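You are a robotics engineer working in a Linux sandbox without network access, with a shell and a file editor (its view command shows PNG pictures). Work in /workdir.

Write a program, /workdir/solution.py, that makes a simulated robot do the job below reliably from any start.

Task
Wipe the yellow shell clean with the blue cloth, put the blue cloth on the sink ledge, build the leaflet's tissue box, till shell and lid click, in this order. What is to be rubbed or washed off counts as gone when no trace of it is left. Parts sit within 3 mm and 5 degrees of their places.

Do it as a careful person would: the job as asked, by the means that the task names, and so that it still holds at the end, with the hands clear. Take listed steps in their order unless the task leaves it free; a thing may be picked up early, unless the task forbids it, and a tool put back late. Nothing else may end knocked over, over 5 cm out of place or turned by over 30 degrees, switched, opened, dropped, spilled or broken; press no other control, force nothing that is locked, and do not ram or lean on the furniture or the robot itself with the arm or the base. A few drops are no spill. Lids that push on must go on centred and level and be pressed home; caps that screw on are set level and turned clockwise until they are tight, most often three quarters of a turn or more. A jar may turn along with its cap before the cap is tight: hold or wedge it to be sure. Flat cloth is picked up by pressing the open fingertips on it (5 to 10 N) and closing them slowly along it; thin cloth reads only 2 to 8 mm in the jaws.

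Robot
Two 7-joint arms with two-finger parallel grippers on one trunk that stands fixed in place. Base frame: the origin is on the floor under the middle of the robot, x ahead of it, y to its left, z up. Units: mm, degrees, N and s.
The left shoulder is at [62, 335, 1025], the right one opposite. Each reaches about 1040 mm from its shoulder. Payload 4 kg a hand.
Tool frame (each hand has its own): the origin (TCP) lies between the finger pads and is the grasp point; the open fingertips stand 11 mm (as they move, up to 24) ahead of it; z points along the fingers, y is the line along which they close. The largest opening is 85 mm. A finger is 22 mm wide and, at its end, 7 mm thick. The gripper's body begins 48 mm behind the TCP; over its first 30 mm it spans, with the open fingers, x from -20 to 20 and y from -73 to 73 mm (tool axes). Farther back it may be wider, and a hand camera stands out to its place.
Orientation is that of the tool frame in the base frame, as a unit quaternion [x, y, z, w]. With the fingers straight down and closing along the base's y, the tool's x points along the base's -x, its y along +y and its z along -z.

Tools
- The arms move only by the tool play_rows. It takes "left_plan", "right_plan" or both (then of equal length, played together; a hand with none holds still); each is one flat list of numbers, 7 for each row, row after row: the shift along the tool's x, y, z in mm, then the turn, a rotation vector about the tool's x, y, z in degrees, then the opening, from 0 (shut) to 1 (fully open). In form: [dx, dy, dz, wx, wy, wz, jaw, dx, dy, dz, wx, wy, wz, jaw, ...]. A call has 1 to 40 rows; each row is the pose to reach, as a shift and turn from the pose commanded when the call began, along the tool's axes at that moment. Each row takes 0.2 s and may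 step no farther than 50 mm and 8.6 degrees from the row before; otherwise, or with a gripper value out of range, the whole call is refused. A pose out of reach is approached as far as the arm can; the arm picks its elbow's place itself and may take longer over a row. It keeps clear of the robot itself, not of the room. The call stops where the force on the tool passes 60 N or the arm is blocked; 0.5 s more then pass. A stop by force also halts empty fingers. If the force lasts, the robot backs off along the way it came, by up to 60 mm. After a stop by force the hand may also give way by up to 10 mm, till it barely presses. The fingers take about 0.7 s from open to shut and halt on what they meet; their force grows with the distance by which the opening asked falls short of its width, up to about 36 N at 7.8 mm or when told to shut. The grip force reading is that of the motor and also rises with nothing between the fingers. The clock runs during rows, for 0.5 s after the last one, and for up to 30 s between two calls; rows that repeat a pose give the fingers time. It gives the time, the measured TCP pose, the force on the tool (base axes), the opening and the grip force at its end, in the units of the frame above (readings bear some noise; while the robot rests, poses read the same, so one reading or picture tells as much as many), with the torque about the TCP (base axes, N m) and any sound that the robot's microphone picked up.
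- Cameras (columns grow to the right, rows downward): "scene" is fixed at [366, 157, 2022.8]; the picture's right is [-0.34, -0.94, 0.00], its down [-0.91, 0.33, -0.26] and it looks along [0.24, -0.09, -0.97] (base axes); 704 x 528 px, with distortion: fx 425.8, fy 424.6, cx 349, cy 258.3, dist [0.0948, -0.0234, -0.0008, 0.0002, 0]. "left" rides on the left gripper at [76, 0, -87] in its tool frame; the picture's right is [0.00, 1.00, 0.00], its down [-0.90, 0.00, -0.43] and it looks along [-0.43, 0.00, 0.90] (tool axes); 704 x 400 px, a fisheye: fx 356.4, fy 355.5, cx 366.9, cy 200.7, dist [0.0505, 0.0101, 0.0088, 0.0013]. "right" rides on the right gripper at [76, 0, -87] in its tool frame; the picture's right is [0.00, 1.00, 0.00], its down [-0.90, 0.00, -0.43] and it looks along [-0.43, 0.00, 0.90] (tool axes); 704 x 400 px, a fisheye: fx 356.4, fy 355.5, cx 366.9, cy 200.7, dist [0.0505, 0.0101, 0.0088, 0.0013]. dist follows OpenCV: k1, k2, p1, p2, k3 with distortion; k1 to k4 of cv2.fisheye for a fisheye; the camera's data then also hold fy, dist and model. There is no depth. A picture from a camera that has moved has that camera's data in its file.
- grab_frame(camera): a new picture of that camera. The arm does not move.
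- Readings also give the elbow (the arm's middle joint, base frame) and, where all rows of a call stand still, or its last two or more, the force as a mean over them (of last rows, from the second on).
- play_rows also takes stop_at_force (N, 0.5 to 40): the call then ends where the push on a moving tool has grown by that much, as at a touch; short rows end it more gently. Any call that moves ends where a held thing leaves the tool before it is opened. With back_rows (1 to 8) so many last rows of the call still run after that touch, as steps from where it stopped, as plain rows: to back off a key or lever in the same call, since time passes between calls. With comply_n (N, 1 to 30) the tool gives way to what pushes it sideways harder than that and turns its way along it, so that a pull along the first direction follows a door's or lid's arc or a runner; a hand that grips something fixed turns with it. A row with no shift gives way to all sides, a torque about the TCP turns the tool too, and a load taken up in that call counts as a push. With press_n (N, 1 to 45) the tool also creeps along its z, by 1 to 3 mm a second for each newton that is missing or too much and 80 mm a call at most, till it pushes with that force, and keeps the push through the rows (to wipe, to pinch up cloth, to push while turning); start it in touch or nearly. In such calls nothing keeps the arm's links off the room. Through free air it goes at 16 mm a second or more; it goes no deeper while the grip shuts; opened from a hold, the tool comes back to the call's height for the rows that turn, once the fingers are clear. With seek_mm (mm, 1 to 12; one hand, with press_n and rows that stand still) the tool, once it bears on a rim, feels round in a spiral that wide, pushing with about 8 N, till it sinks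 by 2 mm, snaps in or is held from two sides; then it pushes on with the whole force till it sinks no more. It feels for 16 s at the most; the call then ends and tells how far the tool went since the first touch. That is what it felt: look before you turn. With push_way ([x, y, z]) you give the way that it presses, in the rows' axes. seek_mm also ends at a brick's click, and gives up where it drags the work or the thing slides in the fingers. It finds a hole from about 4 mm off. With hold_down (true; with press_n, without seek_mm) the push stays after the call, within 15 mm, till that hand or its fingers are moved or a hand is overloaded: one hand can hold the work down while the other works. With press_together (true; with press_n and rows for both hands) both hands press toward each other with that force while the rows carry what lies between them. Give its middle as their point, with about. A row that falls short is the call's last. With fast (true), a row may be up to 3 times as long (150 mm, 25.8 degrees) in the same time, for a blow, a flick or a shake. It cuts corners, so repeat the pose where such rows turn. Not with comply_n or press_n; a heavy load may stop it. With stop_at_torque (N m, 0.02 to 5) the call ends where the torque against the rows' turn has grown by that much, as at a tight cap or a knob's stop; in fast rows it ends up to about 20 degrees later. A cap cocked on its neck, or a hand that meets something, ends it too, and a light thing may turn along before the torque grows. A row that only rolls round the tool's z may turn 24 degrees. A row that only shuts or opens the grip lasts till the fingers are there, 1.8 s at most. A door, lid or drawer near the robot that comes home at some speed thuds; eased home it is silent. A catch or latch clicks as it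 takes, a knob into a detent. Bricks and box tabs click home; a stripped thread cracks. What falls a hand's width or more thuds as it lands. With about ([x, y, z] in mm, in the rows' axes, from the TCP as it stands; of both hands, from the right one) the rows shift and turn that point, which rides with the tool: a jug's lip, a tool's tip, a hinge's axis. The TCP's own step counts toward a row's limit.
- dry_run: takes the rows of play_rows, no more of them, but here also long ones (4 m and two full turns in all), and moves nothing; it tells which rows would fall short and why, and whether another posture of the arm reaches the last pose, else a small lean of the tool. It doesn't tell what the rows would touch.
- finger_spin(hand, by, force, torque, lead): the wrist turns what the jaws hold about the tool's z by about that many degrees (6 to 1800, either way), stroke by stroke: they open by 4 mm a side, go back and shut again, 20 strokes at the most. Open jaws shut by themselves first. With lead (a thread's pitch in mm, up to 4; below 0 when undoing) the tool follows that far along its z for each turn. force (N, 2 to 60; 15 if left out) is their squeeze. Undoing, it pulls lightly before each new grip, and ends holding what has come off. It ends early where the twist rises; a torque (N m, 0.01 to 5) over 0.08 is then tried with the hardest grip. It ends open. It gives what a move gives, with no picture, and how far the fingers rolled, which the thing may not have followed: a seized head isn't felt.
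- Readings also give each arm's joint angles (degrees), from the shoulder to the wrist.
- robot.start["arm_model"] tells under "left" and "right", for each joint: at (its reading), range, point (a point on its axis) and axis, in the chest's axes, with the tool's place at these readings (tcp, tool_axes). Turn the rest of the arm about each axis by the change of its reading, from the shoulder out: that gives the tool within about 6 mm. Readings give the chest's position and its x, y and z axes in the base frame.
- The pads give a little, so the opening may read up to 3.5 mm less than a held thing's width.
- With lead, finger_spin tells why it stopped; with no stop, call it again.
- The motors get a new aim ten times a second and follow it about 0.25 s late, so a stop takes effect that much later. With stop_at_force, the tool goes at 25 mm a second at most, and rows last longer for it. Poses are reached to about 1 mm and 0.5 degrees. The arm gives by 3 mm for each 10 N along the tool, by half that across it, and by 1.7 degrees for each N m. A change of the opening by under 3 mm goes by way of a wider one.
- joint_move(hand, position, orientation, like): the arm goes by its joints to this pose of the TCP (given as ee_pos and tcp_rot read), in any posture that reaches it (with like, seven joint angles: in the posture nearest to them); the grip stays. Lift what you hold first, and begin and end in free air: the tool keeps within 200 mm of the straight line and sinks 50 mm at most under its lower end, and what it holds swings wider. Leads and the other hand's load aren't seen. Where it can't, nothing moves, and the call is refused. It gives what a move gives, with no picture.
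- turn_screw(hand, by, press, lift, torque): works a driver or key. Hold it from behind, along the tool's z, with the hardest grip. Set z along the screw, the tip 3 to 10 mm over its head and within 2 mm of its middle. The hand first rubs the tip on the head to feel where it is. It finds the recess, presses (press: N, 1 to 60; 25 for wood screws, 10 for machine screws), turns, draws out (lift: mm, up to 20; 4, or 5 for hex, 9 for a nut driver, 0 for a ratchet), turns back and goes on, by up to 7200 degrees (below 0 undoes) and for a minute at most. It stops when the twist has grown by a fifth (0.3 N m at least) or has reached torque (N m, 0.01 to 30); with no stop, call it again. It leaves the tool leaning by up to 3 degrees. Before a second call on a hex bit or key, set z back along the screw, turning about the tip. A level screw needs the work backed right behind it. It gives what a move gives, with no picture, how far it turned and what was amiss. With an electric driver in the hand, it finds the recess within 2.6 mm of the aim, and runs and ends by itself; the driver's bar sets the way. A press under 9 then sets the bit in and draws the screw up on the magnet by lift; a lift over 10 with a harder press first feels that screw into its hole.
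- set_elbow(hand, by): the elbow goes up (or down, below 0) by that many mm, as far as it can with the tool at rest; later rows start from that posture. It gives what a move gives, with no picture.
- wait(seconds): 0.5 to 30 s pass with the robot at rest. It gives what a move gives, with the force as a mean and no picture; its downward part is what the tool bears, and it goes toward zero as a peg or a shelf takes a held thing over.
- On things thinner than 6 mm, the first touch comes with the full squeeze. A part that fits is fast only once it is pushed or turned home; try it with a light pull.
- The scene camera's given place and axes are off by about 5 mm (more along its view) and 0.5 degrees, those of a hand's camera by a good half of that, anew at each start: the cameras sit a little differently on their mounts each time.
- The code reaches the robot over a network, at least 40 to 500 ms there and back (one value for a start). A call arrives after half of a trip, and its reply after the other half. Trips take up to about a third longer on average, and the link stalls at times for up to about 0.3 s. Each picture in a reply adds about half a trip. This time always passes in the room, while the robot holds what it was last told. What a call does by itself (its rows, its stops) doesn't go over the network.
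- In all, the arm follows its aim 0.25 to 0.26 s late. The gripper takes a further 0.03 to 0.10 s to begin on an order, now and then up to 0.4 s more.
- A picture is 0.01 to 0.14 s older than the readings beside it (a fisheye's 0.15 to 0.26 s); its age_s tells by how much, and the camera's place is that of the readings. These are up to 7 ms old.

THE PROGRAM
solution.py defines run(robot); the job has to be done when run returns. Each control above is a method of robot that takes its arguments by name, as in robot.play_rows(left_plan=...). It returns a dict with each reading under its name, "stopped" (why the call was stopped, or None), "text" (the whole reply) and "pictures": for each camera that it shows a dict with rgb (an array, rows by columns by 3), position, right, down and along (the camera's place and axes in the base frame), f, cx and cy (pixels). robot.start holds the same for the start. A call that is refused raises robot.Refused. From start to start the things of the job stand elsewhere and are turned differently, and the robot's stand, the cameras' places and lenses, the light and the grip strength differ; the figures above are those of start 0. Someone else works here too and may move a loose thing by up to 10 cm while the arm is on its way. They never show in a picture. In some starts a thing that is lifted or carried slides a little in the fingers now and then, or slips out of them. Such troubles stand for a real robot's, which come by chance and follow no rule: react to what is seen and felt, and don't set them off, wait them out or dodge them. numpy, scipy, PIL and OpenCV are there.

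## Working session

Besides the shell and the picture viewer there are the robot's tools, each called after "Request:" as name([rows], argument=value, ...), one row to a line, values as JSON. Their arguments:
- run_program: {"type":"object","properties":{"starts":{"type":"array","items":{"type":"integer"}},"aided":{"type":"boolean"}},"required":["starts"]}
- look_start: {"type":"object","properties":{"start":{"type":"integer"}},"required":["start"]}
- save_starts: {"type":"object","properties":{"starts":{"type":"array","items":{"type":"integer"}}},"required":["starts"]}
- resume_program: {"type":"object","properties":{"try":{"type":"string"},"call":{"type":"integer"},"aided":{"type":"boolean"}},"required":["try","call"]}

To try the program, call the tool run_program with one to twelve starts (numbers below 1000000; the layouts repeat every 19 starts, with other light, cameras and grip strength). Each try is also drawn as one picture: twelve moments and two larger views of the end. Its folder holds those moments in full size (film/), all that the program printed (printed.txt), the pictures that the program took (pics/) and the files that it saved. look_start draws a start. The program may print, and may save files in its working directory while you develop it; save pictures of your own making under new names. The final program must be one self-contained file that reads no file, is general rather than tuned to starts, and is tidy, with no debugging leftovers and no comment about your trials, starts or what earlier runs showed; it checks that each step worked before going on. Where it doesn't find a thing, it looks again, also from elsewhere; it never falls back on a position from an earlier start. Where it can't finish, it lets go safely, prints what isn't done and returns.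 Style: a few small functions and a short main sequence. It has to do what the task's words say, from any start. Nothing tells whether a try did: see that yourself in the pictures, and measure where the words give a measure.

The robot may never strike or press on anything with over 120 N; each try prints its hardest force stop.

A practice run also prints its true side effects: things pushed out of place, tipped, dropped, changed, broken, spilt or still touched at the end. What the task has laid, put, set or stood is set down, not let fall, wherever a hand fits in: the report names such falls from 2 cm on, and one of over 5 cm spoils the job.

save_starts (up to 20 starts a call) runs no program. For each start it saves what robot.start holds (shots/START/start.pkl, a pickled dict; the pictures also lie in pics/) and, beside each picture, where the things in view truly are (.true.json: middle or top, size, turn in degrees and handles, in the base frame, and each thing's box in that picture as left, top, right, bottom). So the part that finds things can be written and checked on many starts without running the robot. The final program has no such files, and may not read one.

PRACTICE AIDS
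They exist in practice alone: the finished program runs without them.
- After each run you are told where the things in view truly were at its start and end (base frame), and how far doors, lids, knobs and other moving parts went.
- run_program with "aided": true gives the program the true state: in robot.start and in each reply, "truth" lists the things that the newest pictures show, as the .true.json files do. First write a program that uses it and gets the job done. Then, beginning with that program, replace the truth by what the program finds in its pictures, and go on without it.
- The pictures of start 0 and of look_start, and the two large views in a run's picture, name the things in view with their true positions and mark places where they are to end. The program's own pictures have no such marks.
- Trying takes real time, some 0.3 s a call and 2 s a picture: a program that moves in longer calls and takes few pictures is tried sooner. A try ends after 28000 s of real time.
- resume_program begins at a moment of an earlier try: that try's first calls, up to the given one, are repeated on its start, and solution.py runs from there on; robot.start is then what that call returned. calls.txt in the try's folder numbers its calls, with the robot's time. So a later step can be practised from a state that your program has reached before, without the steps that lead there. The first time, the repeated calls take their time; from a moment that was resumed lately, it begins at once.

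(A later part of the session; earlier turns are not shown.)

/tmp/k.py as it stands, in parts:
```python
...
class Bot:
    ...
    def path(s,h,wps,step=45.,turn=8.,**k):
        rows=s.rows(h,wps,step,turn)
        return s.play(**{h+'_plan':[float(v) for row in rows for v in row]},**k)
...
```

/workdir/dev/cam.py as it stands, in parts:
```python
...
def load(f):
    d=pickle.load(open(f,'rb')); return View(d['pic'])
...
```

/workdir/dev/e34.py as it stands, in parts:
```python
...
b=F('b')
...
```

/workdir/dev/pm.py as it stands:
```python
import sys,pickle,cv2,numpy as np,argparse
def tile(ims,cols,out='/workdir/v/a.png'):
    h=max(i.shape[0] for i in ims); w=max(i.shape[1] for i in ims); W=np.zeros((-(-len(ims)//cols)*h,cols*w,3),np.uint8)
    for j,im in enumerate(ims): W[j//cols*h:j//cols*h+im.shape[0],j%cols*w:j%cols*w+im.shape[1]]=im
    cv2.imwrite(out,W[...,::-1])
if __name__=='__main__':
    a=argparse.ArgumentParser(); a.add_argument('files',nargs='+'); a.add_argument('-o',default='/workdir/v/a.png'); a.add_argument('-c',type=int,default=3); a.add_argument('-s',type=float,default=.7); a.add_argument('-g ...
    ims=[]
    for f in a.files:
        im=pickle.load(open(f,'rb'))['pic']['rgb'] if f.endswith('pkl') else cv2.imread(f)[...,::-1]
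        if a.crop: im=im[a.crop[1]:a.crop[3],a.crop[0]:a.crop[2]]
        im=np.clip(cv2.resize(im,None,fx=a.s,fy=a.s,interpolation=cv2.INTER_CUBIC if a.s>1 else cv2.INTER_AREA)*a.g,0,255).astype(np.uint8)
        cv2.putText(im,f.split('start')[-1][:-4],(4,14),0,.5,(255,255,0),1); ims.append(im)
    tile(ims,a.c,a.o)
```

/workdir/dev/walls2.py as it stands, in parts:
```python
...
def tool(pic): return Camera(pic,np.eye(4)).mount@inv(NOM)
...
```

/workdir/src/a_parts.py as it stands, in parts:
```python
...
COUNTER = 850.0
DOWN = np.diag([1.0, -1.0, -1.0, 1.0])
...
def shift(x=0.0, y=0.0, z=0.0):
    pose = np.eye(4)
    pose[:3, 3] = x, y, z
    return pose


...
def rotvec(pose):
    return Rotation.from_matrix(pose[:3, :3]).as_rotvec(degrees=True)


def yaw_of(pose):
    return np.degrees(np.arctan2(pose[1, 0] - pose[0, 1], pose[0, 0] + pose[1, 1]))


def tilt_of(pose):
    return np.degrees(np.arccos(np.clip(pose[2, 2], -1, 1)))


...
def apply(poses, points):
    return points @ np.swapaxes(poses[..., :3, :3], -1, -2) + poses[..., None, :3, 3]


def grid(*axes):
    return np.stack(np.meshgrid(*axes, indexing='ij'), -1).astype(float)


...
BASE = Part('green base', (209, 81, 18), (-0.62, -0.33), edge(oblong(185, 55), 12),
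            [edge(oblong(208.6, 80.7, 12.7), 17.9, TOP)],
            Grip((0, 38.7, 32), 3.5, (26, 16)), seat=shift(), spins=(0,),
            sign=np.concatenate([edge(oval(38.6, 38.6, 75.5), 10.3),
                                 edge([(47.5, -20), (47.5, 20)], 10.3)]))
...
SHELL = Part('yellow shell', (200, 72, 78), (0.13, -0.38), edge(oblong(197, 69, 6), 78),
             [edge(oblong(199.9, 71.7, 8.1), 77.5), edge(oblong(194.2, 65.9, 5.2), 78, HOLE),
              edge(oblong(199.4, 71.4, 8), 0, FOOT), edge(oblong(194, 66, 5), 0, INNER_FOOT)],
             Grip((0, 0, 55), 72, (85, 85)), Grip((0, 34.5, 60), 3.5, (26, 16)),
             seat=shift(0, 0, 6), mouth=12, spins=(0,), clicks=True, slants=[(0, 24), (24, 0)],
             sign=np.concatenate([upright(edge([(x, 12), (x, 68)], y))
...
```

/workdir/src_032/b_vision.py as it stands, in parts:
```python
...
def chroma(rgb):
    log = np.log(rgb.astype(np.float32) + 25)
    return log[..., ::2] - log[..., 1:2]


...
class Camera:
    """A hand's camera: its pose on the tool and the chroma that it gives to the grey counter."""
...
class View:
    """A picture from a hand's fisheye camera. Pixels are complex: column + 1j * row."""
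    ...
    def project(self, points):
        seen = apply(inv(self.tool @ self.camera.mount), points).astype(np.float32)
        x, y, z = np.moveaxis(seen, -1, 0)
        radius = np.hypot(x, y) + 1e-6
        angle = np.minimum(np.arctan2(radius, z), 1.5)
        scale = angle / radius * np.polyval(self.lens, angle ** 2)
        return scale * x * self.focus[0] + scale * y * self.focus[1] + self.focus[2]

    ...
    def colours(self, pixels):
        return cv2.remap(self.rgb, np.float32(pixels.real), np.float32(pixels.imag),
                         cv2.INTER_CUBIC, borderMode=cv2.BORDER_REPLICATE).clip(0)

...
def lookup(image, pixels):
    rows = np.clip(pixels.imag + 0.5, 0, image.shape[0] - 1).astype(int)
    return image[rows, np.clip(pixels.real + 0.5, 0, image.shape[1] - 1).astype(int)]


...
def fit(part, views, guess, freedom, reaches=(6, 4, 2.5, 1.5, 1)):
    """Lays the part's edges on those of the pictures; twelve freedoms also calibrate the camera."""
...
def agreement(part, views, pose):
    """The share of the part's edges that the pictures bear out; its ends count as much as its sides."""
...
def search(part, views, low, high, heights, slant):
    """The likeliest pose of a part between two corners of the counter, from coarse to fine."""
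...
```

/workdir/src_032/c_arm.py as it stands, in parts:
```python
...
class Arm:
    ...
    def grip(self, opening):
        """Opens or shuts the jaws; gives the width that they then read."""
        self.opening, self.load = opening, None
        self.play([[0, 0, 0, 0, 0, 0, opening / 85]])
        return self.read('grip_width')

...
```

```bash
cd /workdir; for s in 136 139 146; do echo == $s; ls runs/033_start$s/pics | grep png | tr '\n' ' ' | sed 's/_left.png/L/g; s/_right.png/R/g'; echo; done; cat > dev/mos.py <<'E'
import sys,glob,cv2,numpy as np,os
run=sys.argv[1]; s=float(sys.argv[2]); c=int(sys.argv[3]); ims=[]
F={int(os.path.basename(f).split('_')[0]):f for f in glob.glob(f'/workdir/runs/{run}/pics/*.png')}
ns=sorted(F)[int(sys.argv[4]):] if sys.argv[4].startswith('-') else [int(a) for a in sys.argv[4:]]
for n in ns:
    im=cv2.resize(cv2.imread(F[n]),None,fx=s,fy=s,interpolation=cv2.INTER_AREA); im=np.clip(im*1.25,0,255).astype(np.uint8); cv2.putText(im,os.path.basename(F[n])[:5],(3,14),0,.5,(0,255,255),1); ims.append(im)
while len(ims)%c: ims.append(ims[0]*0)
cv2.imwrite('/workdir/v/'+os.environ.get('O','a')+'.png',np.vstack([np.hstack(ims[i:i+c]) for i in range(0,len(ims),c)]))
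E
O=a python3 dev/mos.py 033_start146 0.6 3 -6; O=b python3 dev/mos.py 033_start136 0.45 4 -28
```

```text
== 136
000L 000R 000_scene.png 007R 011R 015R 020L 023L 028L 032L 035L 039L 043L 049R 053R 056R 060R 064R 068R 071R 075R 078R 082R 086R 089R 113R 123L 127L 139R 169R 172R 176R 179R 182R 185R 189R 192R 216L 219L 223L 226L 229L 232L 251L 261L 264L 267L 270L 274L 277L 292L 295L 299R 302R 307L 310L 313L 316L 330L 348L 351L 355R 358R 362R 365R 377R 381R 386R 390R 394R 398R 402R 406R 410R 414R 418R 426R 429R 433L 436L 440L 443L 446L 449L 452L 455L 458L 461L 465L 468L 472R 475R 479L 482L 
== 139
000L 000R 000_scene.png 007R 011R 015R 020L 024L 028L 032L 035L 039L 043L 049R 053R 056R 060R 064R 068R 071R 075R 078R 082R 086R 089R 108R 119L 122L 137R 167R 170R 174R 177R 180R 184R 187R 190R 212R 222L 225L 251L 254L 257L 261L 276L 280L 284R 287R 290R 294R 298L 301L 304L 308L 319L 322L 326L 329L 332L 335L 351L 354L 358R 361R 365R 368R 372L 375L 378L 382L 397L 400L 403L 407L 417L 420L 424R 427R 431R 434R 438L 441L 444L 447L 458L 461L 464L 467L 478L 481L 485R 488R 491R 494R 499L 502L 
== 146
000L 000R 000_scene.png 007R 011R 014R 019L 023L 027L 030L 034L 038L 041L 045L 049L 055R 059R 062R 066R 070R 075L 079L 082L 086L 091R 094R 098R 121R 131L 135L 156R 186R 189R 192R 195R 198R 202R 205R 208R 211R 215R 
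```

View /workdir/v/a.png

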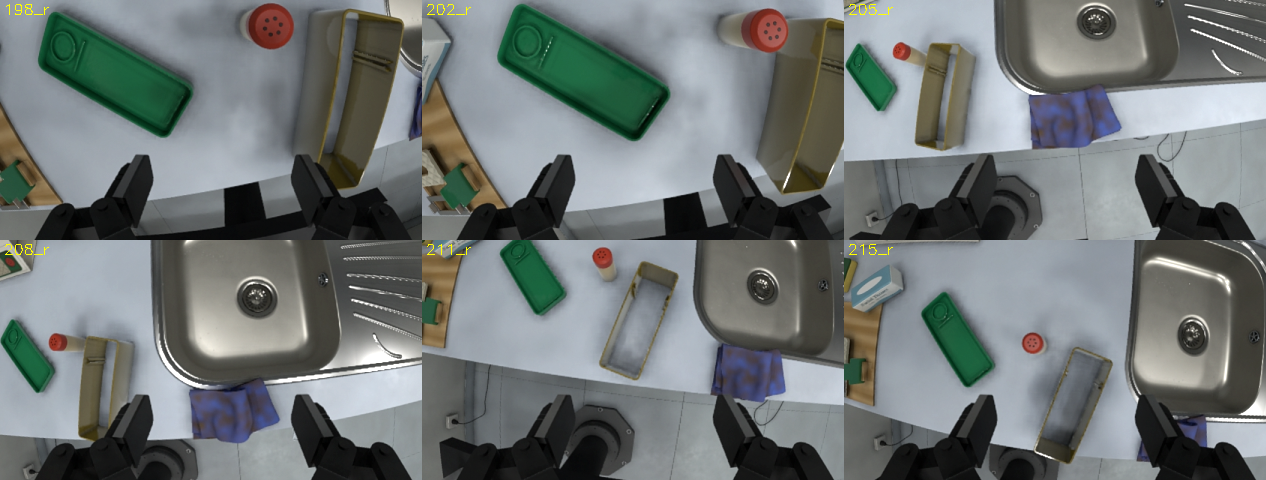

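View /workdir/v/b.png

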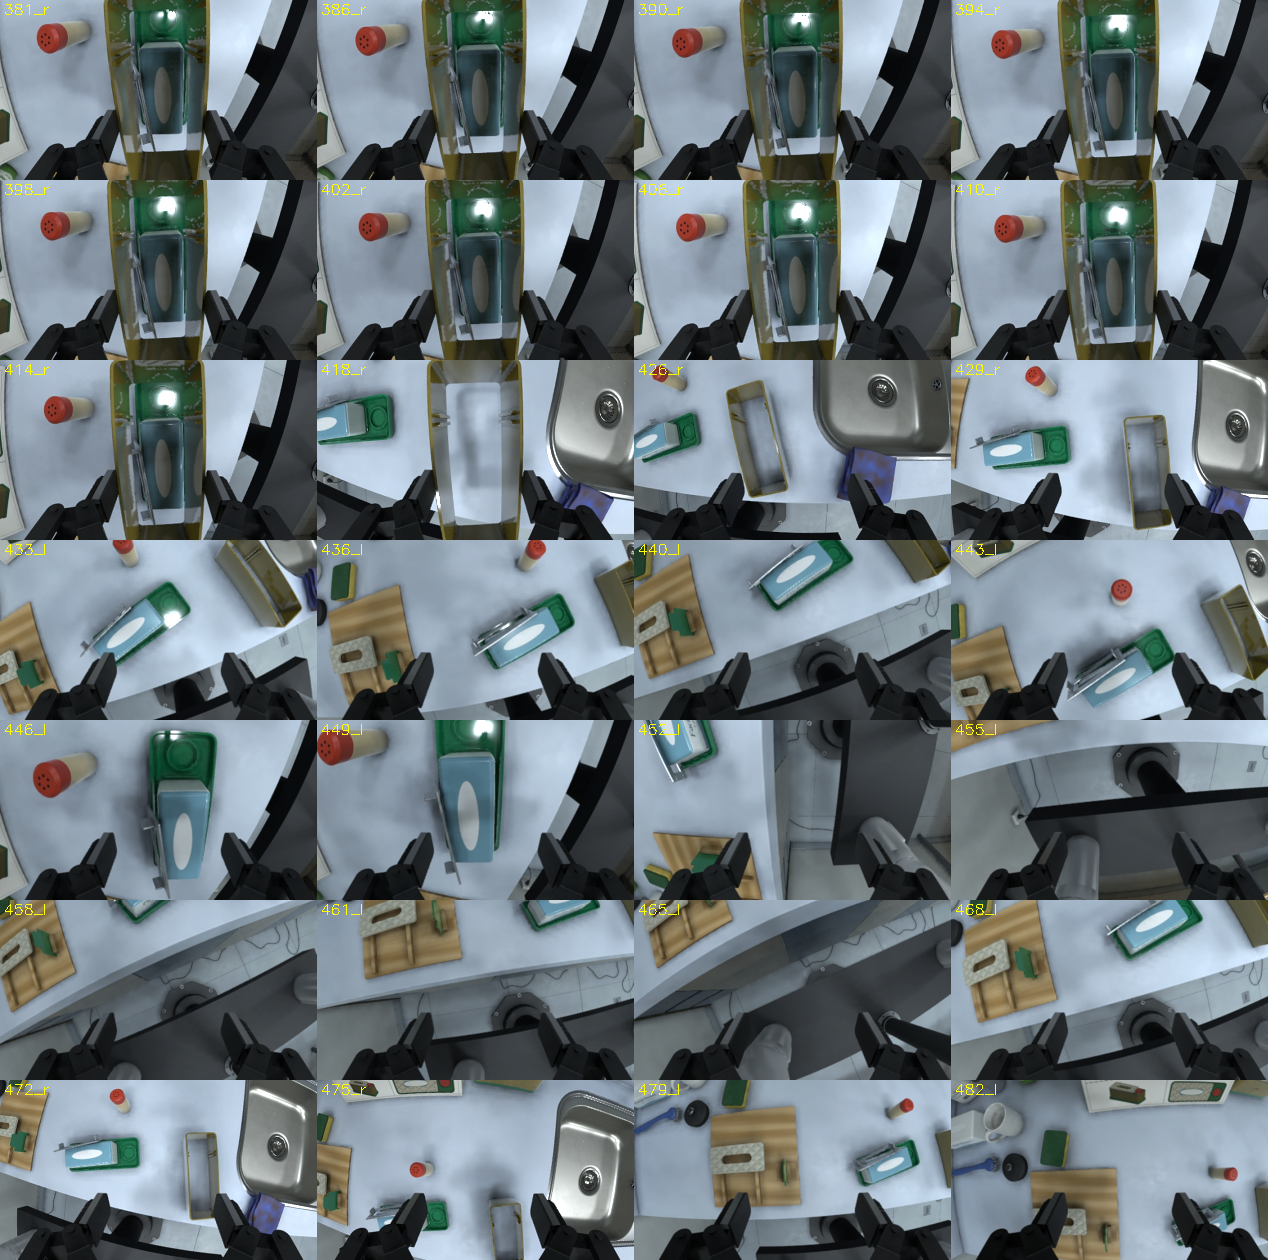

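```bash
cd /workdir; O=a python3 dev/mos.py 033_start136 0.45 4 274 277 292 295 299 302 307 310 313 316 330 348 351 355 358 362; O=b python3 dev/mos.py 033_start139 0.45 4 212 222 225 251 254 257 261 276 280 284 287 290 294 298 301 304 308 319 322 326 329 332 335 351; cd dev; cat > uv.py <<'E'
from lib import *
def uviews(run,opening=85):
    """Views of an unaided run, with the mount as given."""
    D=f'/workdir/runs/{run}/pics/'; F={int(os.path.basename(f).split('_')[0]):f for f in glob.glob(D+'*.png') if not os.path.basename(f).startswith('000')}
    ns=sorted(F); C={}
    def raw(f): pic=json.load(open(f[:-3]+'json')); pic['rgb']=cv2.imread(f)[...,::-1]; return pic
    for side in ('left','right'):
        pic=raw(D+f'000_{side}.png'); c=Camera(pic,np.eye(4)); c.mount=NOM.copy(); C[side]=c
        k=[n for n in ns if side in F[n]][2 if side=='right' else 1]
        c.white=np.median(chroma(cv2.GaussianBlur(raw(F[k])['rgb'].astype(np.float32),(0,0),.7)[60:300,150:550]),(0,1))
    def get(n,opening=opening):
        pic=raw(F[n]); c=C['left' if 'left' in F[n] else 'right']; v=View(pic,c,Camera(pic,np.eye(4)).mount@inv(NOM),opening); v.raw=pic['rgb']; v.n=n; v.side='left' if 'left' in F[n] else 'right'; return v
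    get.ns=ns; get.F=F; get.C=C
    return get
E
cat > t9.py <<'E'
from uv import *
V=uviews('033_start146'); print(V.C['right'].white)
for n in (7,156,186,205,208,211):
    view=V(n); points = grid(*(c + np.arange(-400, 400, 4) for c in view.tool[:2, 3]), [COUNTER + 8])[:, :, 0]
    pixels = view.project(points)
    blue = (chroma(view.colours(pixels)) - view.camera.white)[..., 1] * lookup(view.clear, pixels)
    blue = cv2.GaussianBlur(np.float32(blue * (points[..., 1] < 100)), (0, 0), 2)
    print(n,blue.max(),[(round(float(t),2),cv2.distanceTransform(np.uint8(blue > t), cv2.DIST_L2, 5).max()) for t in (blue.max()/2,blue.max()/3,.12,.08)])
E
OMP_NUM_THREADS=1 python3 t9.py
```

```text
[-0.04383659  0.04080105]
7 0.51420224 [(0.26, np.float32(13.0)), (0.17, np.float32(14.0)), (0.12, np.float32(15.0)), (0.08, np.float32(15.0))]
156 0.5098553 [(0.25, np.float32(13.0)), (0.17, np.float32(14.0)), (0.12, np.float32(14.0)), (0.08, np.float32(15.0))]
186 0.32606757 [(0.16, np.float32(6.3968997)), (0.11, np.float32(11.7876)), (0.12, np.float32(11.7876)), (0.08, np.float32(13.7876))]
205 0.32861224 [(0.16, np.float32(6.3968997)), (0.11, np.float32(11.7876)), (0.12, np.float32(11.5907)), (0.08, np.float32(13.984499))]
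208 0.32169688 [(0.16, np.float32(6.5906997)), (0.11, np.float32(12.0)), (0.12, np.float32(11.0)), (0.08, np.float32(14.787598))]
211 0.3285767 [(0.16, np.float32(6.3938)), (0.11, np.float32(10.7876)), (0.12, np.float32(10.196899)), (0.08, np.float32(13.784498))]
```

View /workdir/v/a.png

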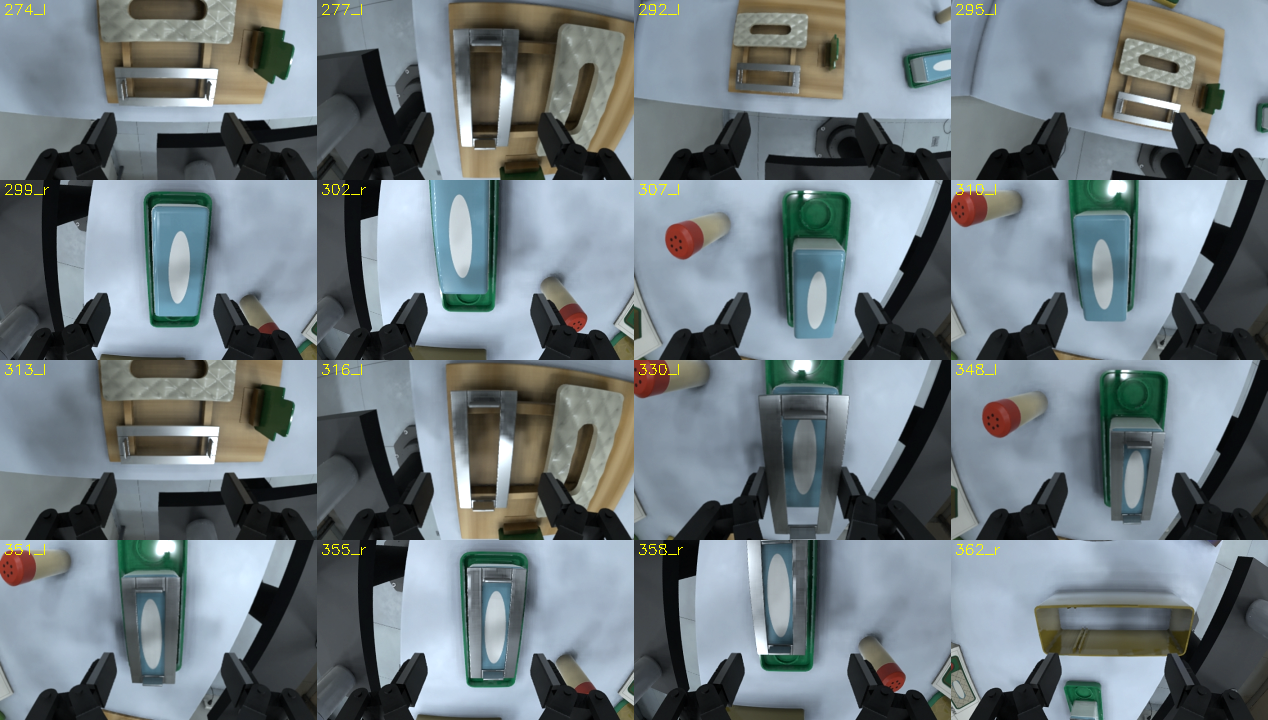

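View /workdir/v/b.png

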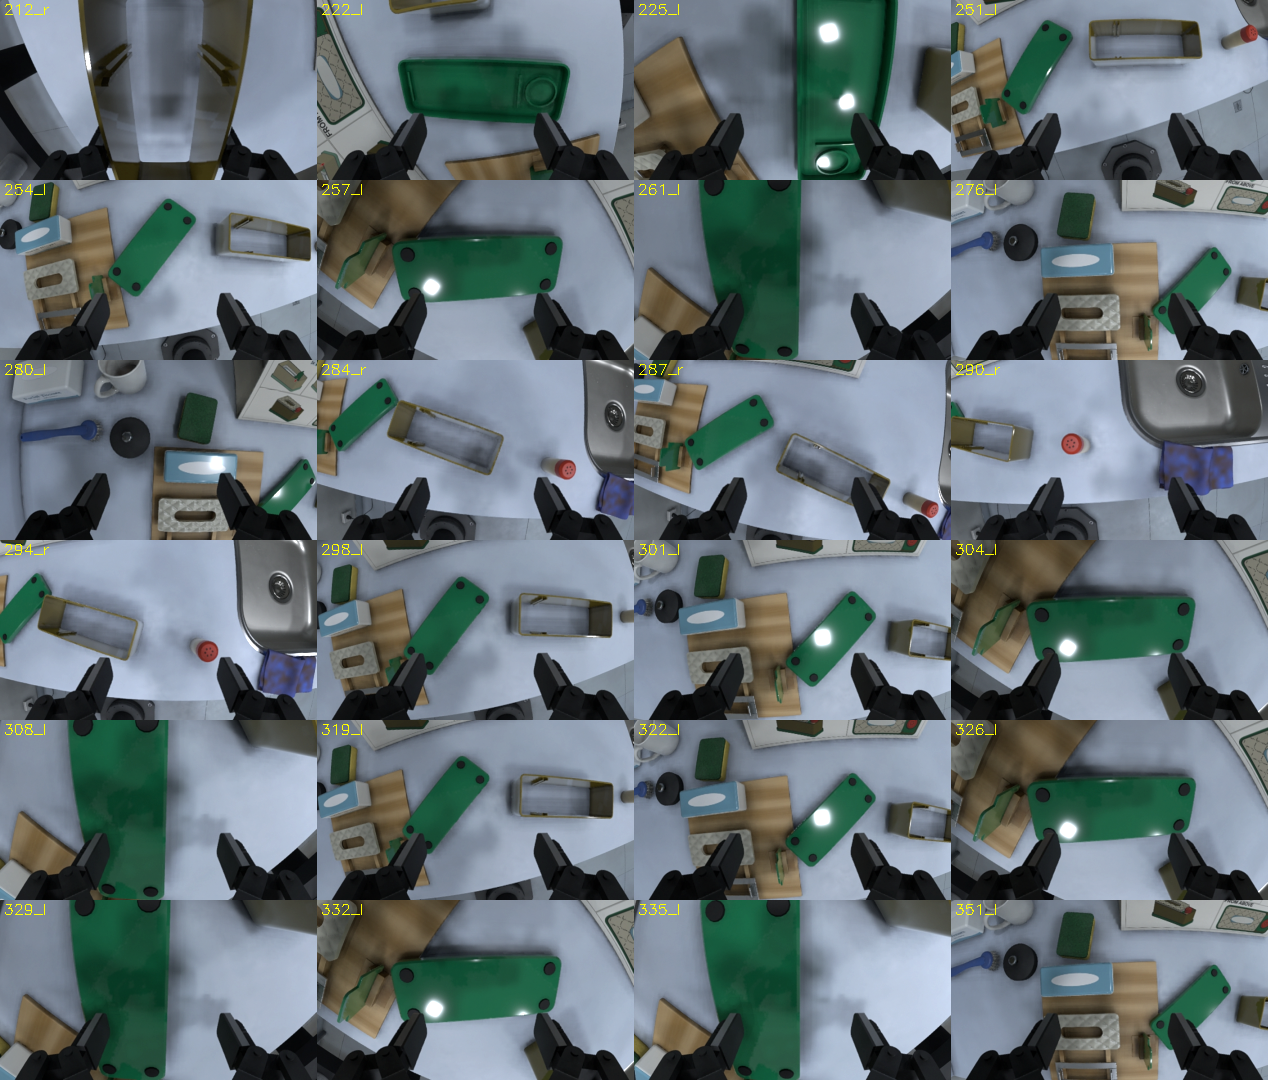

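```bash
cd /workdir; O=a python3 dev/mos.py 033_start136 0.9 2 358 362 365 377; sed -n '318,345p' runs/033_start136/calls.txt | tr '\n' ';'; ls runs/033_start136/film; cd dev; cat > t10.py <<'E'
from uv import *
V=uviews('033_start136')
for n in (348,351,355,358,362,365,377,381,386,390,414,418):
    T=V(n).tool; print(n,T[:3,3].round(1),round(yaw_of(T@DOWN),1),round(tilt_of(T@DOWN),1))
V=uviews('033_start139')
for n in (212,222,225,251,254):
    T=V(n).tool; print(n,T[:3,3].round(1),round(yaw_of(T@DOWN),1),round(tilt_of(T@DOWN),1))
E
OMP_NUM_THREADS=1 python3 t10.py; sed -n '178,205p' ../runs/033_start139/calls.txt | tr '\n' ';'; ls ../runs/033_start139/film
```

```text
318 587.6 s grab_frame;319 591.3 s play_rows;320 592.7 s wait;321 592.8 s grab_frame;322 594.2 s play_rows;323 595.0 s play_rows;324 597.8 s play_rows;325 599.2 s play_rows;326 600.6 s play_rows;327 602.0 s play_rows;328 603.4 s play_rows;329 604.9 s play_rows;330 606.5 s play_rows;331 610.2 s play_rows;332 611.6 s wait;333 611.7 s grab_frame;334 613.3 s play_rows;335 614.3 s play_rows;336 615.6 s wait;337 615.7 s grab_frame;338 617.4 s play_rows;339 618.5 s play_rows;340 619.9 s wait;341 619.9 s grab_frame;342 621.6 s play_rows;343 622.8 s play_rows;344 624.2 s wait;345 624.3 s grab_frame;00_0s.png
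01_26s.png
02_62s.png
03_85s.png
04_134s.png
05_167s.png
06_237s.png
07_301s.png
08_378s.png
09_471s.png
10_654s.png
11_762s.png
348 [496.    5.9 971.6] -74.8 0.1
351 [451.8  29.4 972. ] -74.8 0.1
355 [453.1  35.5 972.8] 105.0 0.1
358 [495.5   9.4 973.1] 104.9 0.0
362 [ 477.  -259.6 1013.9] -74.7 0.2
365 [ 474.4 -248.2  960.4] 14.9 0.3
377 [ 474.3   19.9 1005.2] -74.8 0.1
381 [ 474.6   18.6 1009.2] -75.3 0.5
386 [ 474.6   18.  1009.7] -75.7 1.9
390 [ 474.5   18.2 1009.2] -76.2 2.8
414 [ 473.7   19.4 1009.8] -76.5 10.6
418 [ 473.9 -249.2 1010.1] 12.7 15.5
212 [ 702.9 -137.1  939.5] 74.5 0.3
222 [717.5  48.  949.9] -108.2 7.0
225 [742.2  92.8 898.2] -17.8 4.9
251 [ 605.6  -50.5 1077.7] -16.9 25.3
254 [ 654.6   85.6 1077.5] -10.9 25.0
178 378.5 s play_rows;179 381.4 s play_rows;180 382.4 s play_rows;181 384.1 s play_rows;182 385.0 s play_rows;183 389.1 s play_rows;184 393.9 s play_rows;185 395.4 s wait;186 395.6 s grab_frame;187 400.4 s play_rows;188 401.8 s wait;189 402.0 s grab_frame;190 403.8 s play_rows;191 404.7 s play_rows;192 406.2 s play_rows;193 407.6 s play_rows;194 409.1 s play_rows;195 410.6 s play_rows;196 412.1 s play_rows;197 413.6 s play_rows;198 415.0 s play_rows;199 416.5 s play_rows;200 418.0 s play_rows;201 419.4 s play_rows;202 420.9 s play_rows;203 422.4 s play_rows;204 423.9 s play_rows;205 425.1 s play_rows;00_0s.png
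01_41s.png
02_66s.png
03_123s.png
04_156s.png
05_220s.png
06_279s.png
07_385s.png
08_480s.png
09_663s.png
10_784s.png
11_882s.png
```

View /workdir/v/a.png

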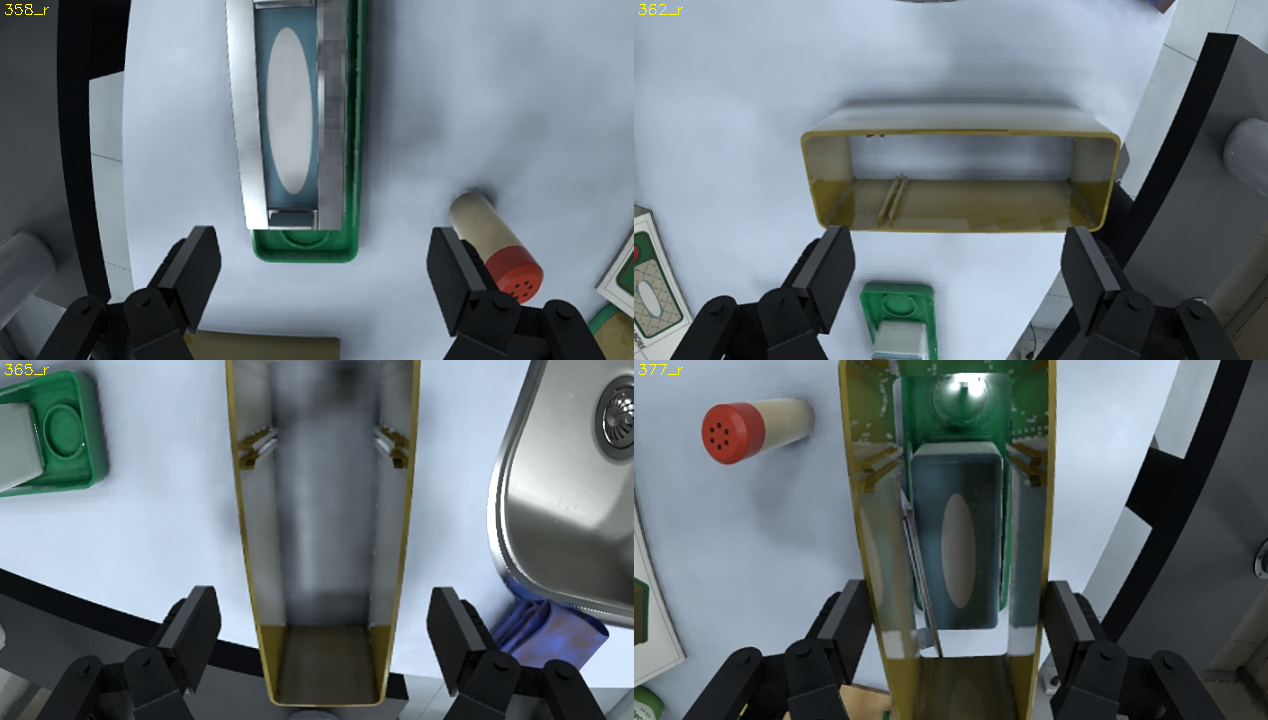

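```bash
cd /workdir/dev; cat > t11.py <<'E'
from uv import *
V=uviews('033_start136'); ims=[]
for n in (377,381,390,414):
    v=V(n,72); best=[]
    for hold in SHELL.grip.holds[:1]:
        for z in range(0,43,7):
            Q=fit(SHELL,[v],shift(z=-z)@v.tool@inv(hold),(3,3,5,2,4,1)); best.append((round(agreement(SHELL,[v],Q),2),z,Q))
    a,z,Q=max(best,key=lambda b:b[0]); D=inv(v.tool@inv(hold))@Q; print(n,a,z,D[:3,3].round(1),rotvec(D).round(1),'foot z',Q[2,3].round(1),'tilt',tilt_of(Q).round(1))
for run in ('033_start135','033_start147','033_start139'): pass
E
OMP_NUM_THREADS=1 python3 t11.py; cd ..; grep -h "SLID" runs/0[23]*/log.txt | awk '{print $4,$5,$6,$7,$8,$9,$10}' | sort | uniq | awk '{c[$1]++; s[$1]=s[$1]" | "$2$3","$4","$5" "$6} END{for(k in c) print k,c[k],substr(s[k],1,900)}'; grep -h "slipped" runs/0{24,29,32,33}*/printed.txt | sort | uniq -c
```

```text
377 0.64 35 [ -8.2   2.4 -35.6] [0.  1.6 0.8] foot z 914.7 tilt 1.5
381 0.53 14 [ -2.5   0.  -15. ] [ 1.9 -3.5  0. ] foot z 939.2 tilt 4.4
390 0.42 7 [-0.3 -0.7 -6.5] [ 0.2 -3.2 -0.6] foot z 947.8 tilt 6.0
414 0.47 42 [ -7.9   0.9 -41.7] [-0.3  7.   2.1] foot z 913.4 tilt 3.6
divider 8  | [0.5,0.9,40.8] tilt | [1.5,-1.,40.4] tilt | [10.4,-103.4,174.1] tilt | [15.4,-54.2,162.1] tilt | [-0.10.1,3.7],tilt 0 | [-19.62.8,193.1],tilt 110 | [-21.326.1,88.6],tilt 69 | [-84.5-91.6,174.5],tilt 77
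base 14  | [-3.6,-37.4,127. ] | [0.1,-0.2,-3.4] tilt | [15.2,74.1,124.8] tilt | [19.8,2.8,124.4] tilt | [-0.1.1,6.5],tilt 6 | [-0.1-1.7,-4.,] tilt | [-0.10.9,7.3],tilt 4 | [-0.11.,-2.4],tilt 0 | [-0.5-0.4,4.8],tilt 4 | [-0.9-0.2,3.4],tilt 2 | [-1.9-0.9,28.3],tilt 0 | [-16.140.3,127.6],tilt 0 | [0.40.2,3.7],tilt 2 | [0.70.5,3.,] tilt
lid 23  | [-1.4,-10.9,15.5] tilt | [-2.1,-132.7,113.7] tilt | [0.2,-0.7,9.1] tilt | [0.5,-0.3,4.8] tilt | [0.6,-2.2,6.3] tilt | [0.9,-1.1,6.6] tilt | [14.,-36.6,49.3] tilt | [15.7,-22.1,110. ] | [2.2,-5.5,34.9] tilt | [2.2,13.1,27.3] tilt | [2.6,-0.1,48.8] tilt | [2.8,-7.2,67.1] tilt | [25.4,63.9,119.4] tilt | [32.,127.9,129.7] tilt | [4.5,-7.9,71.6] tilt | [-0.20.3,-2.6],tilt 5 | [-0.40.2,3.1],tilt 179 | [-0.50.3,3.6],tilt 180 | [-0.51.2,7.2],tilt 179 | [-1.6.4,69.3],tilt 19 | [-1.7-0.,68.1],tilt 0 | [0.10.,2.7],tilt 0 | [0.60.7,2.3],tilt 180
pot 5  | [33.3,56.5,104.2] tilt | [67.3,5.5,181.3] tilt | [85.2,157.5,161.5] tilt | [-47.39.8,-0.4],tilt 90 | [0.40.5,3.,] tilt
pack 20  | [-0.5,-23.2,126.5] tilt | [-24.7,-126.4,113.6] tilt | [-8.9,-74.1,69.8] tilt | [0.4,-0.4,11.8] tilt | [0.5,1.3,61.7] tilt | [10.7,-13.4,49.8] tilt | [2.6,-28.6,58.4] tilt | [34.9,-28.,125.6] tilt | [8.,3.9,50.6] tilt | [-0.-0.5,3.3],tilt 2 | [-0.-0.8,4.3],tilt 3 | [-0.0.4,5.1],tilt 0 | [-0.10.3,5.1],tilt 0 | [-0.2-1.3,44.4],tilt 0 | [-0.20.1,3.2],tilt 6 | [-0.40.5,6.8],tilt 0 | [-0.70.1,6.6],tilt 0 | [-10.8-39.3,67.9],tilt 0 | [-68.381.,126.3],tilt 0 | [0.10.4,2.5],tilt 5
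frame 48  | [-1.6,4.2,107.3] tilt | [-39.4,-157.6,140. ] | [-5.7,-115.7,125.2] tilt | [-6.1,2.,126.4] tilt | [-7.3,-22.8,126.1] tilt | [-7.9,-47.8,134.9] tilt | [0.1,0.1,26.6] tilt | [0.2,-0.4,47. ] | [0.2,-0.7,2.9] tilt | [0.7,-0.3,3.7] tilt | [0.7,-0.8,27.1] tilt | [0.8,4.3,26.9] tilt | [1.,-1.5,87.3] tilt | [1.6,-0.3,83.4] tilt | [1.7,-2.2,29.3] tilt | [1.7,-8.8,122.4] tilt | [1.7,0.8,28.4] tilt | [1.8,0.1,28.8] tilt | [13.1,-53.8,145.2] tilt | [87.,-23.9,126.1] tilt | [-0.0.4,3.3],tilt 1 | [-0.1-0.,29.2],tilt 180 | [-0.2-0.7,26.9],tilt 180 | [-0.20.4,7.5],tilt 0 | [-0.30.,4.2],tilt 0 | [-0.34.6,28.1],tilt 171 | [-0.34.8,28.2],tilt 171 | [-0.35.5,29.3],tilt 171 | [-0.36.2,27.8],tilt 0 | [-0.55.1,27.6],tilt 171 | [-0.9-0.9,6.1],tilt 0 | [-0.96.8,54.5],tilt 0 | [-1.1.6,56.4],tilt 0 | [-1.1-0.3,3.3],tilt 0 | [-1.10.,28.4],tilt 180 | [-1.34.1,27.9],tilt 171 | [-1.50.4,30.2],tilt 180 | [-10.7-2.1,1
shell 37  | [-4.5,10.3,125.6] tilt | [0.1,0.3,27.1] tilt | [0.2,-0.1,2.9] tilt | [0.2,-0.5,2.8] tilt | [0.3,-0.3,4.4] tilt | [0.3,138.1,125.8] tilt | [0.5,-0.3,2.6] tilt | [0.5,0.,19.7] tilt | [25.6,-190.8,144.4] tilt | [5.,92.6,108.4] tilt | [8.1,91.,104.8] tilt | [9.8,54.8,85.4] tilt | [-0.0.3,13.9],tilt 0 | [-0.10.2,10.,] tilt | [-0.10.4,28.,] tilt | [-0.10.4,5.1],tilt 0 | [-0.2-0.6,7.1],tilt 2 | [-0.30.1,2.8],tilt 0 | [-0.30.7,3.5],tilt 172 | [-0.4-0.1,5.3],tilt 6 | [-0.40.,2.7],tilt 0 | [-0.40.1,3.7],tilt 0 | [-0.40.3,3.2],tilt 0 | [-0.50.6,4.2],tilt 0 | [-1.3-0.3,5.4],tilt 180 | [-1.80.8,21.9],tilt 1 | [-15.9453.1,794.2],tilt 26 | [-19.814.7,73.8],tilt 27 | [-29.915.5,120.1],tilt 0 | [-33.1112.8,124.9],tilt 90 | [-42.8184.7,126.7],tilt 180 | [-63.345.7,101.1],tilt 180 | [-65.564.7,130.6],tilt 89 | [-79.949.1,127.3],tilt 0 | [0.20.,3.8],tilt 180 | [0.40.2,4.3],tilt 0 | [12.3.3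,38.,] tilt
      3 green base: it slipped out of the fingers; trying again
      1 green divider: it slipped out of the fingers; trying again
      4 quilted lid: it slipped out of the fingers; trying again
      6 steel frame: it slipped out of the fingers; trying again
      3 tissue pack: it slipped out of the fingers; trying again
      3 yellow shell: it slipped out of the fingers; trying again
```

```bash
cd /workdir/dev; cat > t12.py <<'E'
from uv import *
import multiprocessing as mp
cv2.setNumThreads(1)
def variants(view):
    points = grid(*(c + np.arange(-400, 400, 4) for c in view.tool[:2, 3]), [COUNTER + 8])[:, :, 0]
    pixels = view.project(points)
    raw = (chroma(view.colours(pixels)) - view.camera.white)[..., 1] * lookup(view.clear, pixels)
    blue = cv2.GaussianBlur(np.float32(raw * (points[..., 1] < 100)), (0, 0), 2); out=[blue.max()]
    for b,t in ((blue,max(blue.max()/2,.12)),(cv2.morphologyEx(blue,cv2.MORPH_CLOSE,np.ones((9,9))),max(blue.max()/2.5,.1))):
        depth=cv2.distanceTransform(np.uint8(b>t),cv2.DIST_L2,5); out.append(depth.max())
        if depth.max()>2:
            _, blobs = cv2.connectedComponents(np.uint8(depth > 2)); blob = blobs == blobs.flat[depth.argmax()]; out+=[*np.average(points[blob], 0, depth[blob] ** 2)[:2]]
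        else: out+=[0,0]
    return out
def job(run):
    V=uviews(run); R=[]
    for n in V.ns:
        if 'right' not in V.F[n]: continue
        j=json.load(open(V.F[n][:-3]+'json')); T=Camera(j,np.eye(4)).mount@inv(NOM)
        if j['along'][2]<-.97 and T[2,3]>1100 and T[1,3]<-330: R.append([n,*variants(V(n))])
    # a view without the cloth
    k=[n for n in V.ns if 'left' in V.F[n]][0]; x=variants(V(k))
    R=np.array(R); return '%s first d %.0f/%.0f shift %s | later max %.2f d %.1f/%.1f shift %.0f | none %.1f/%.1f'%(run,R[0,2],R[0,5],(R[0,6:8]-R[0,3:5]).round(1),R[1:,1].min(),R[1:,2].min(),R[1:,5].min(),norm(R[1:,6:8]-R[1:,3:5],axis=1).max(),x[1],x[4])
for s in mp.Pool(2).imap(job,[os.path.basename(d) for d in sorted(glob.glob('/workdir/runs/0[23][239]_start1??'))]): print(s)
E
OMP_NUM_THREADS=1 timeout 200 python3 t12.py; cat > t13.py <<'E'
from uv import *
V=uviews('033_start139'); ims=[]
for ns in (257,261),(304,308):
    vs=[V(n) for n in ns]; P=search(BASE,vs,np.array([700,50]),np.array([800,150]),[COUNTER,COUNTER+5],np.eye(4)); print(P[:3,3],yaw_of(P),tilt_of(P),[agreement(BASE,[v],P) for v in vs])
    for v in vs:
        pts=apply(P,grid(np.arange(-120,120,.4),np.arange(50,-50,-.4),[18])[:,:,0]).transpose(1,0,2); ims.append(np.clip(v.colours(v.project(pts))*1.4,0,255).astype(np.uint8))
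cv2.imwrite('/workdir/v/a.png',np.vstack([np.hstack(ims[:2]),np.hstack(ims[2:])])[...,::-1])
E
OMP_NUM_THREADS=1 python3 t13.py
```

```text
029_start112 first d 14/14 shift [-0.6 -0.6] | later max 0.31 d 7.8/13.0 shift 4 | none 0.0/0.0
029_start113 first d 13/14 shift [-0.9  0.4] | later max 0.31 d 7.2/13.0 shift 2 | none 0.0/0.0
029_start114 first d 14/14 shift [-0.1  0.4] | later max 0.31 d 7.8/13.0 shift 3 | none 0.0/0.0
029_start115 first d 13/14 shift [-1.2  0. ] | later max 0.31 d 7.6/13.0 shift 5 | none 0.0/0.0
029_start116 first d 13/14 shift [-0.4  0.9] | later max 0.30 d 7.2/13.0 shift 3 | none 0.0/0.0
029_start117 first d 13/14 shift [0.4 0.8] | later max 0.30 d 6.6/12.8 shift 7 | none 0.0/0.0
029_start118 first d 13/14 shift [-0.8 -0.8] | later max 0.30 d 7.2/13.0 shift 2 | none 0.0/0.0
029_start119 first d 13/14 shift [-0.3  0.1] | later max 0.29 d 7.8/12.8 shift 6 | none 0.0/0.0
029_start120 first d 14/15 shift [-0.1 -0.7] | later max 0.30 d 7.2/13.0 shift 2 | none 0.0/0.0
029_start121 first d 13/14 shift [-0.3 -0.9] | later max 0.31 d 7.8/13.0 shift 5 | none 0.0/0.0
029_start122 first d 13/14 shift [-0.3 -0.3] | later max 0.33 d 7.6/13.0 shift 10 | none 0.0/0.0
029_start123 first d 13/14 shift [0.  0.8] | later max 0.30 d 7.0/12.4 shift 3 | none 0.0/0.0
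032_start124 first d 13/13 shift [0.4 0.1] | later max 0.31 d 7.0/13.6 shift 18 | none 0.0/0.0
032_start125 first d 13/14 shift [0.  1.2] | later max 0.32 d 7.0/12.8 shift 11 | none 0.0/0.0
032_start126 first d 13/14 shift [0.2 0.9] | later max 0.31 d 7.8/13.0 shift 3 | none 0.0/0.0
032_start127 first d 13/14 shift [ 0.  -1.8] | later max 0.31 d 7.0/13.0 shift 1 | none 0.0/0.0
032_start128 first d 13/14 shift [-0.3  0.7] | later max 0.30 d 7.2/13.0 shift 1 | none 0.0/0.0
032_start129 first d 14/14 shift [-0.6 -0.1] | later max 0.31 d 7.2/13.0 shift 2 | none 0.0/0.0
032_start130 first d 13/14 shift [ 0.4 -1.1] | later max 0.31 d 7.4/13.0 shift 13 | none 0.0/0.0
032_start131 first d 13/14 shift [0.2 0.9] | later max 0.29 d 7.6/13.2 shift 6 | none 0.0/0.0
032_start132 first d 14/14 shift [ 0.2 -1.1] | later max 0.30 d 7.4/13.6 shift 11 | none 0.0/0.0
032_start133 first d 13/14 shift [-0.6  1.1] | later max 0.30 d 7.2/13.0 shift 3 | none 0.0/0.0
032_start134 first d 13/14 shift [-0.1 -1.3] | later max 0.31 d 7.2/13.0 shift 2 | none 0.0/0.0
032_start135 first d 13/14 shift [-0.2 -0.1] | later max 0.30 d 7.6/12.4 shift 4 | none 0.0/0.0
033_start136 first d 13/14 shift [-0.   0.1] | later max 0.31 d 7.4/13.0 shift 4 | none 0.0/0.0
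033_start137 first d 13/14 shift [-0.5 -0.1] | later max 0.29 d 7.6/13.0 shift 3 | none 0.0/0.0
033_start138 first d 14/14 shift [-0.2 -0.6] | later max 0.31 d 7.8/13.0 shift 3 | none 0.0/0.0
033_start139 first d 14/14 shift [-0.  -0.4] | later max 0.31 d 7.4/13.0 shift 16 | none 0.0/0.0
033_start140 first d 13/14 shift [-0.1  1.1] | later max 0.32 d 7.2/13.0 shift 2 | none 0.0/0.0
033_start141 first d 14/14 shift [-0.7  0.1] | later max 0.31 d 7.2/13.0 shift 1 | none 0.0/0.0
033_start142 first d 13/14 shift [-0.4  0.5] | later max 0.30 d 7.2/13.0 shift 3 | none 0.0/0.0
033_start143 first d 13/14 shift [ 0.3 -0.9] | later max 0.30 d 7.2/13.0 shift 2 | none 0.0/0.0
033_start144 first d 13/14 shift [0.2 0. ] | later max 0.31 d 7.6/13.0 shift 3 | none 0.0/0.0
033_start145 first d 13/14 shift [0.1 0.8] | later max 0.30 d 7.8/13.0 shift 2 | none 0.0/0.0
033_start146 first d 13/14 shift [-0.5  0.3] | later max 0.32 d 6.4/12.8 shift 18 | none 0.0/0.0
033_start147 first d 13/13 shift [-0.4 -2.2] | later max 0.31 d 7.2/13.2 shift 3 | none 0.0/0.0
[734.01202642  98.01402483 850.20140877] 131.70210604628946 2.652811431138938 [np.float64(0.8779711460710615), np.float64(0.38702587708816705)]
[737.92485374  99.54804379 850.03537819] 129.95879911086408 2.1935091124417183 [np.float64(0.9035997181489114), np.float64(0.3928371006591931)]
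```

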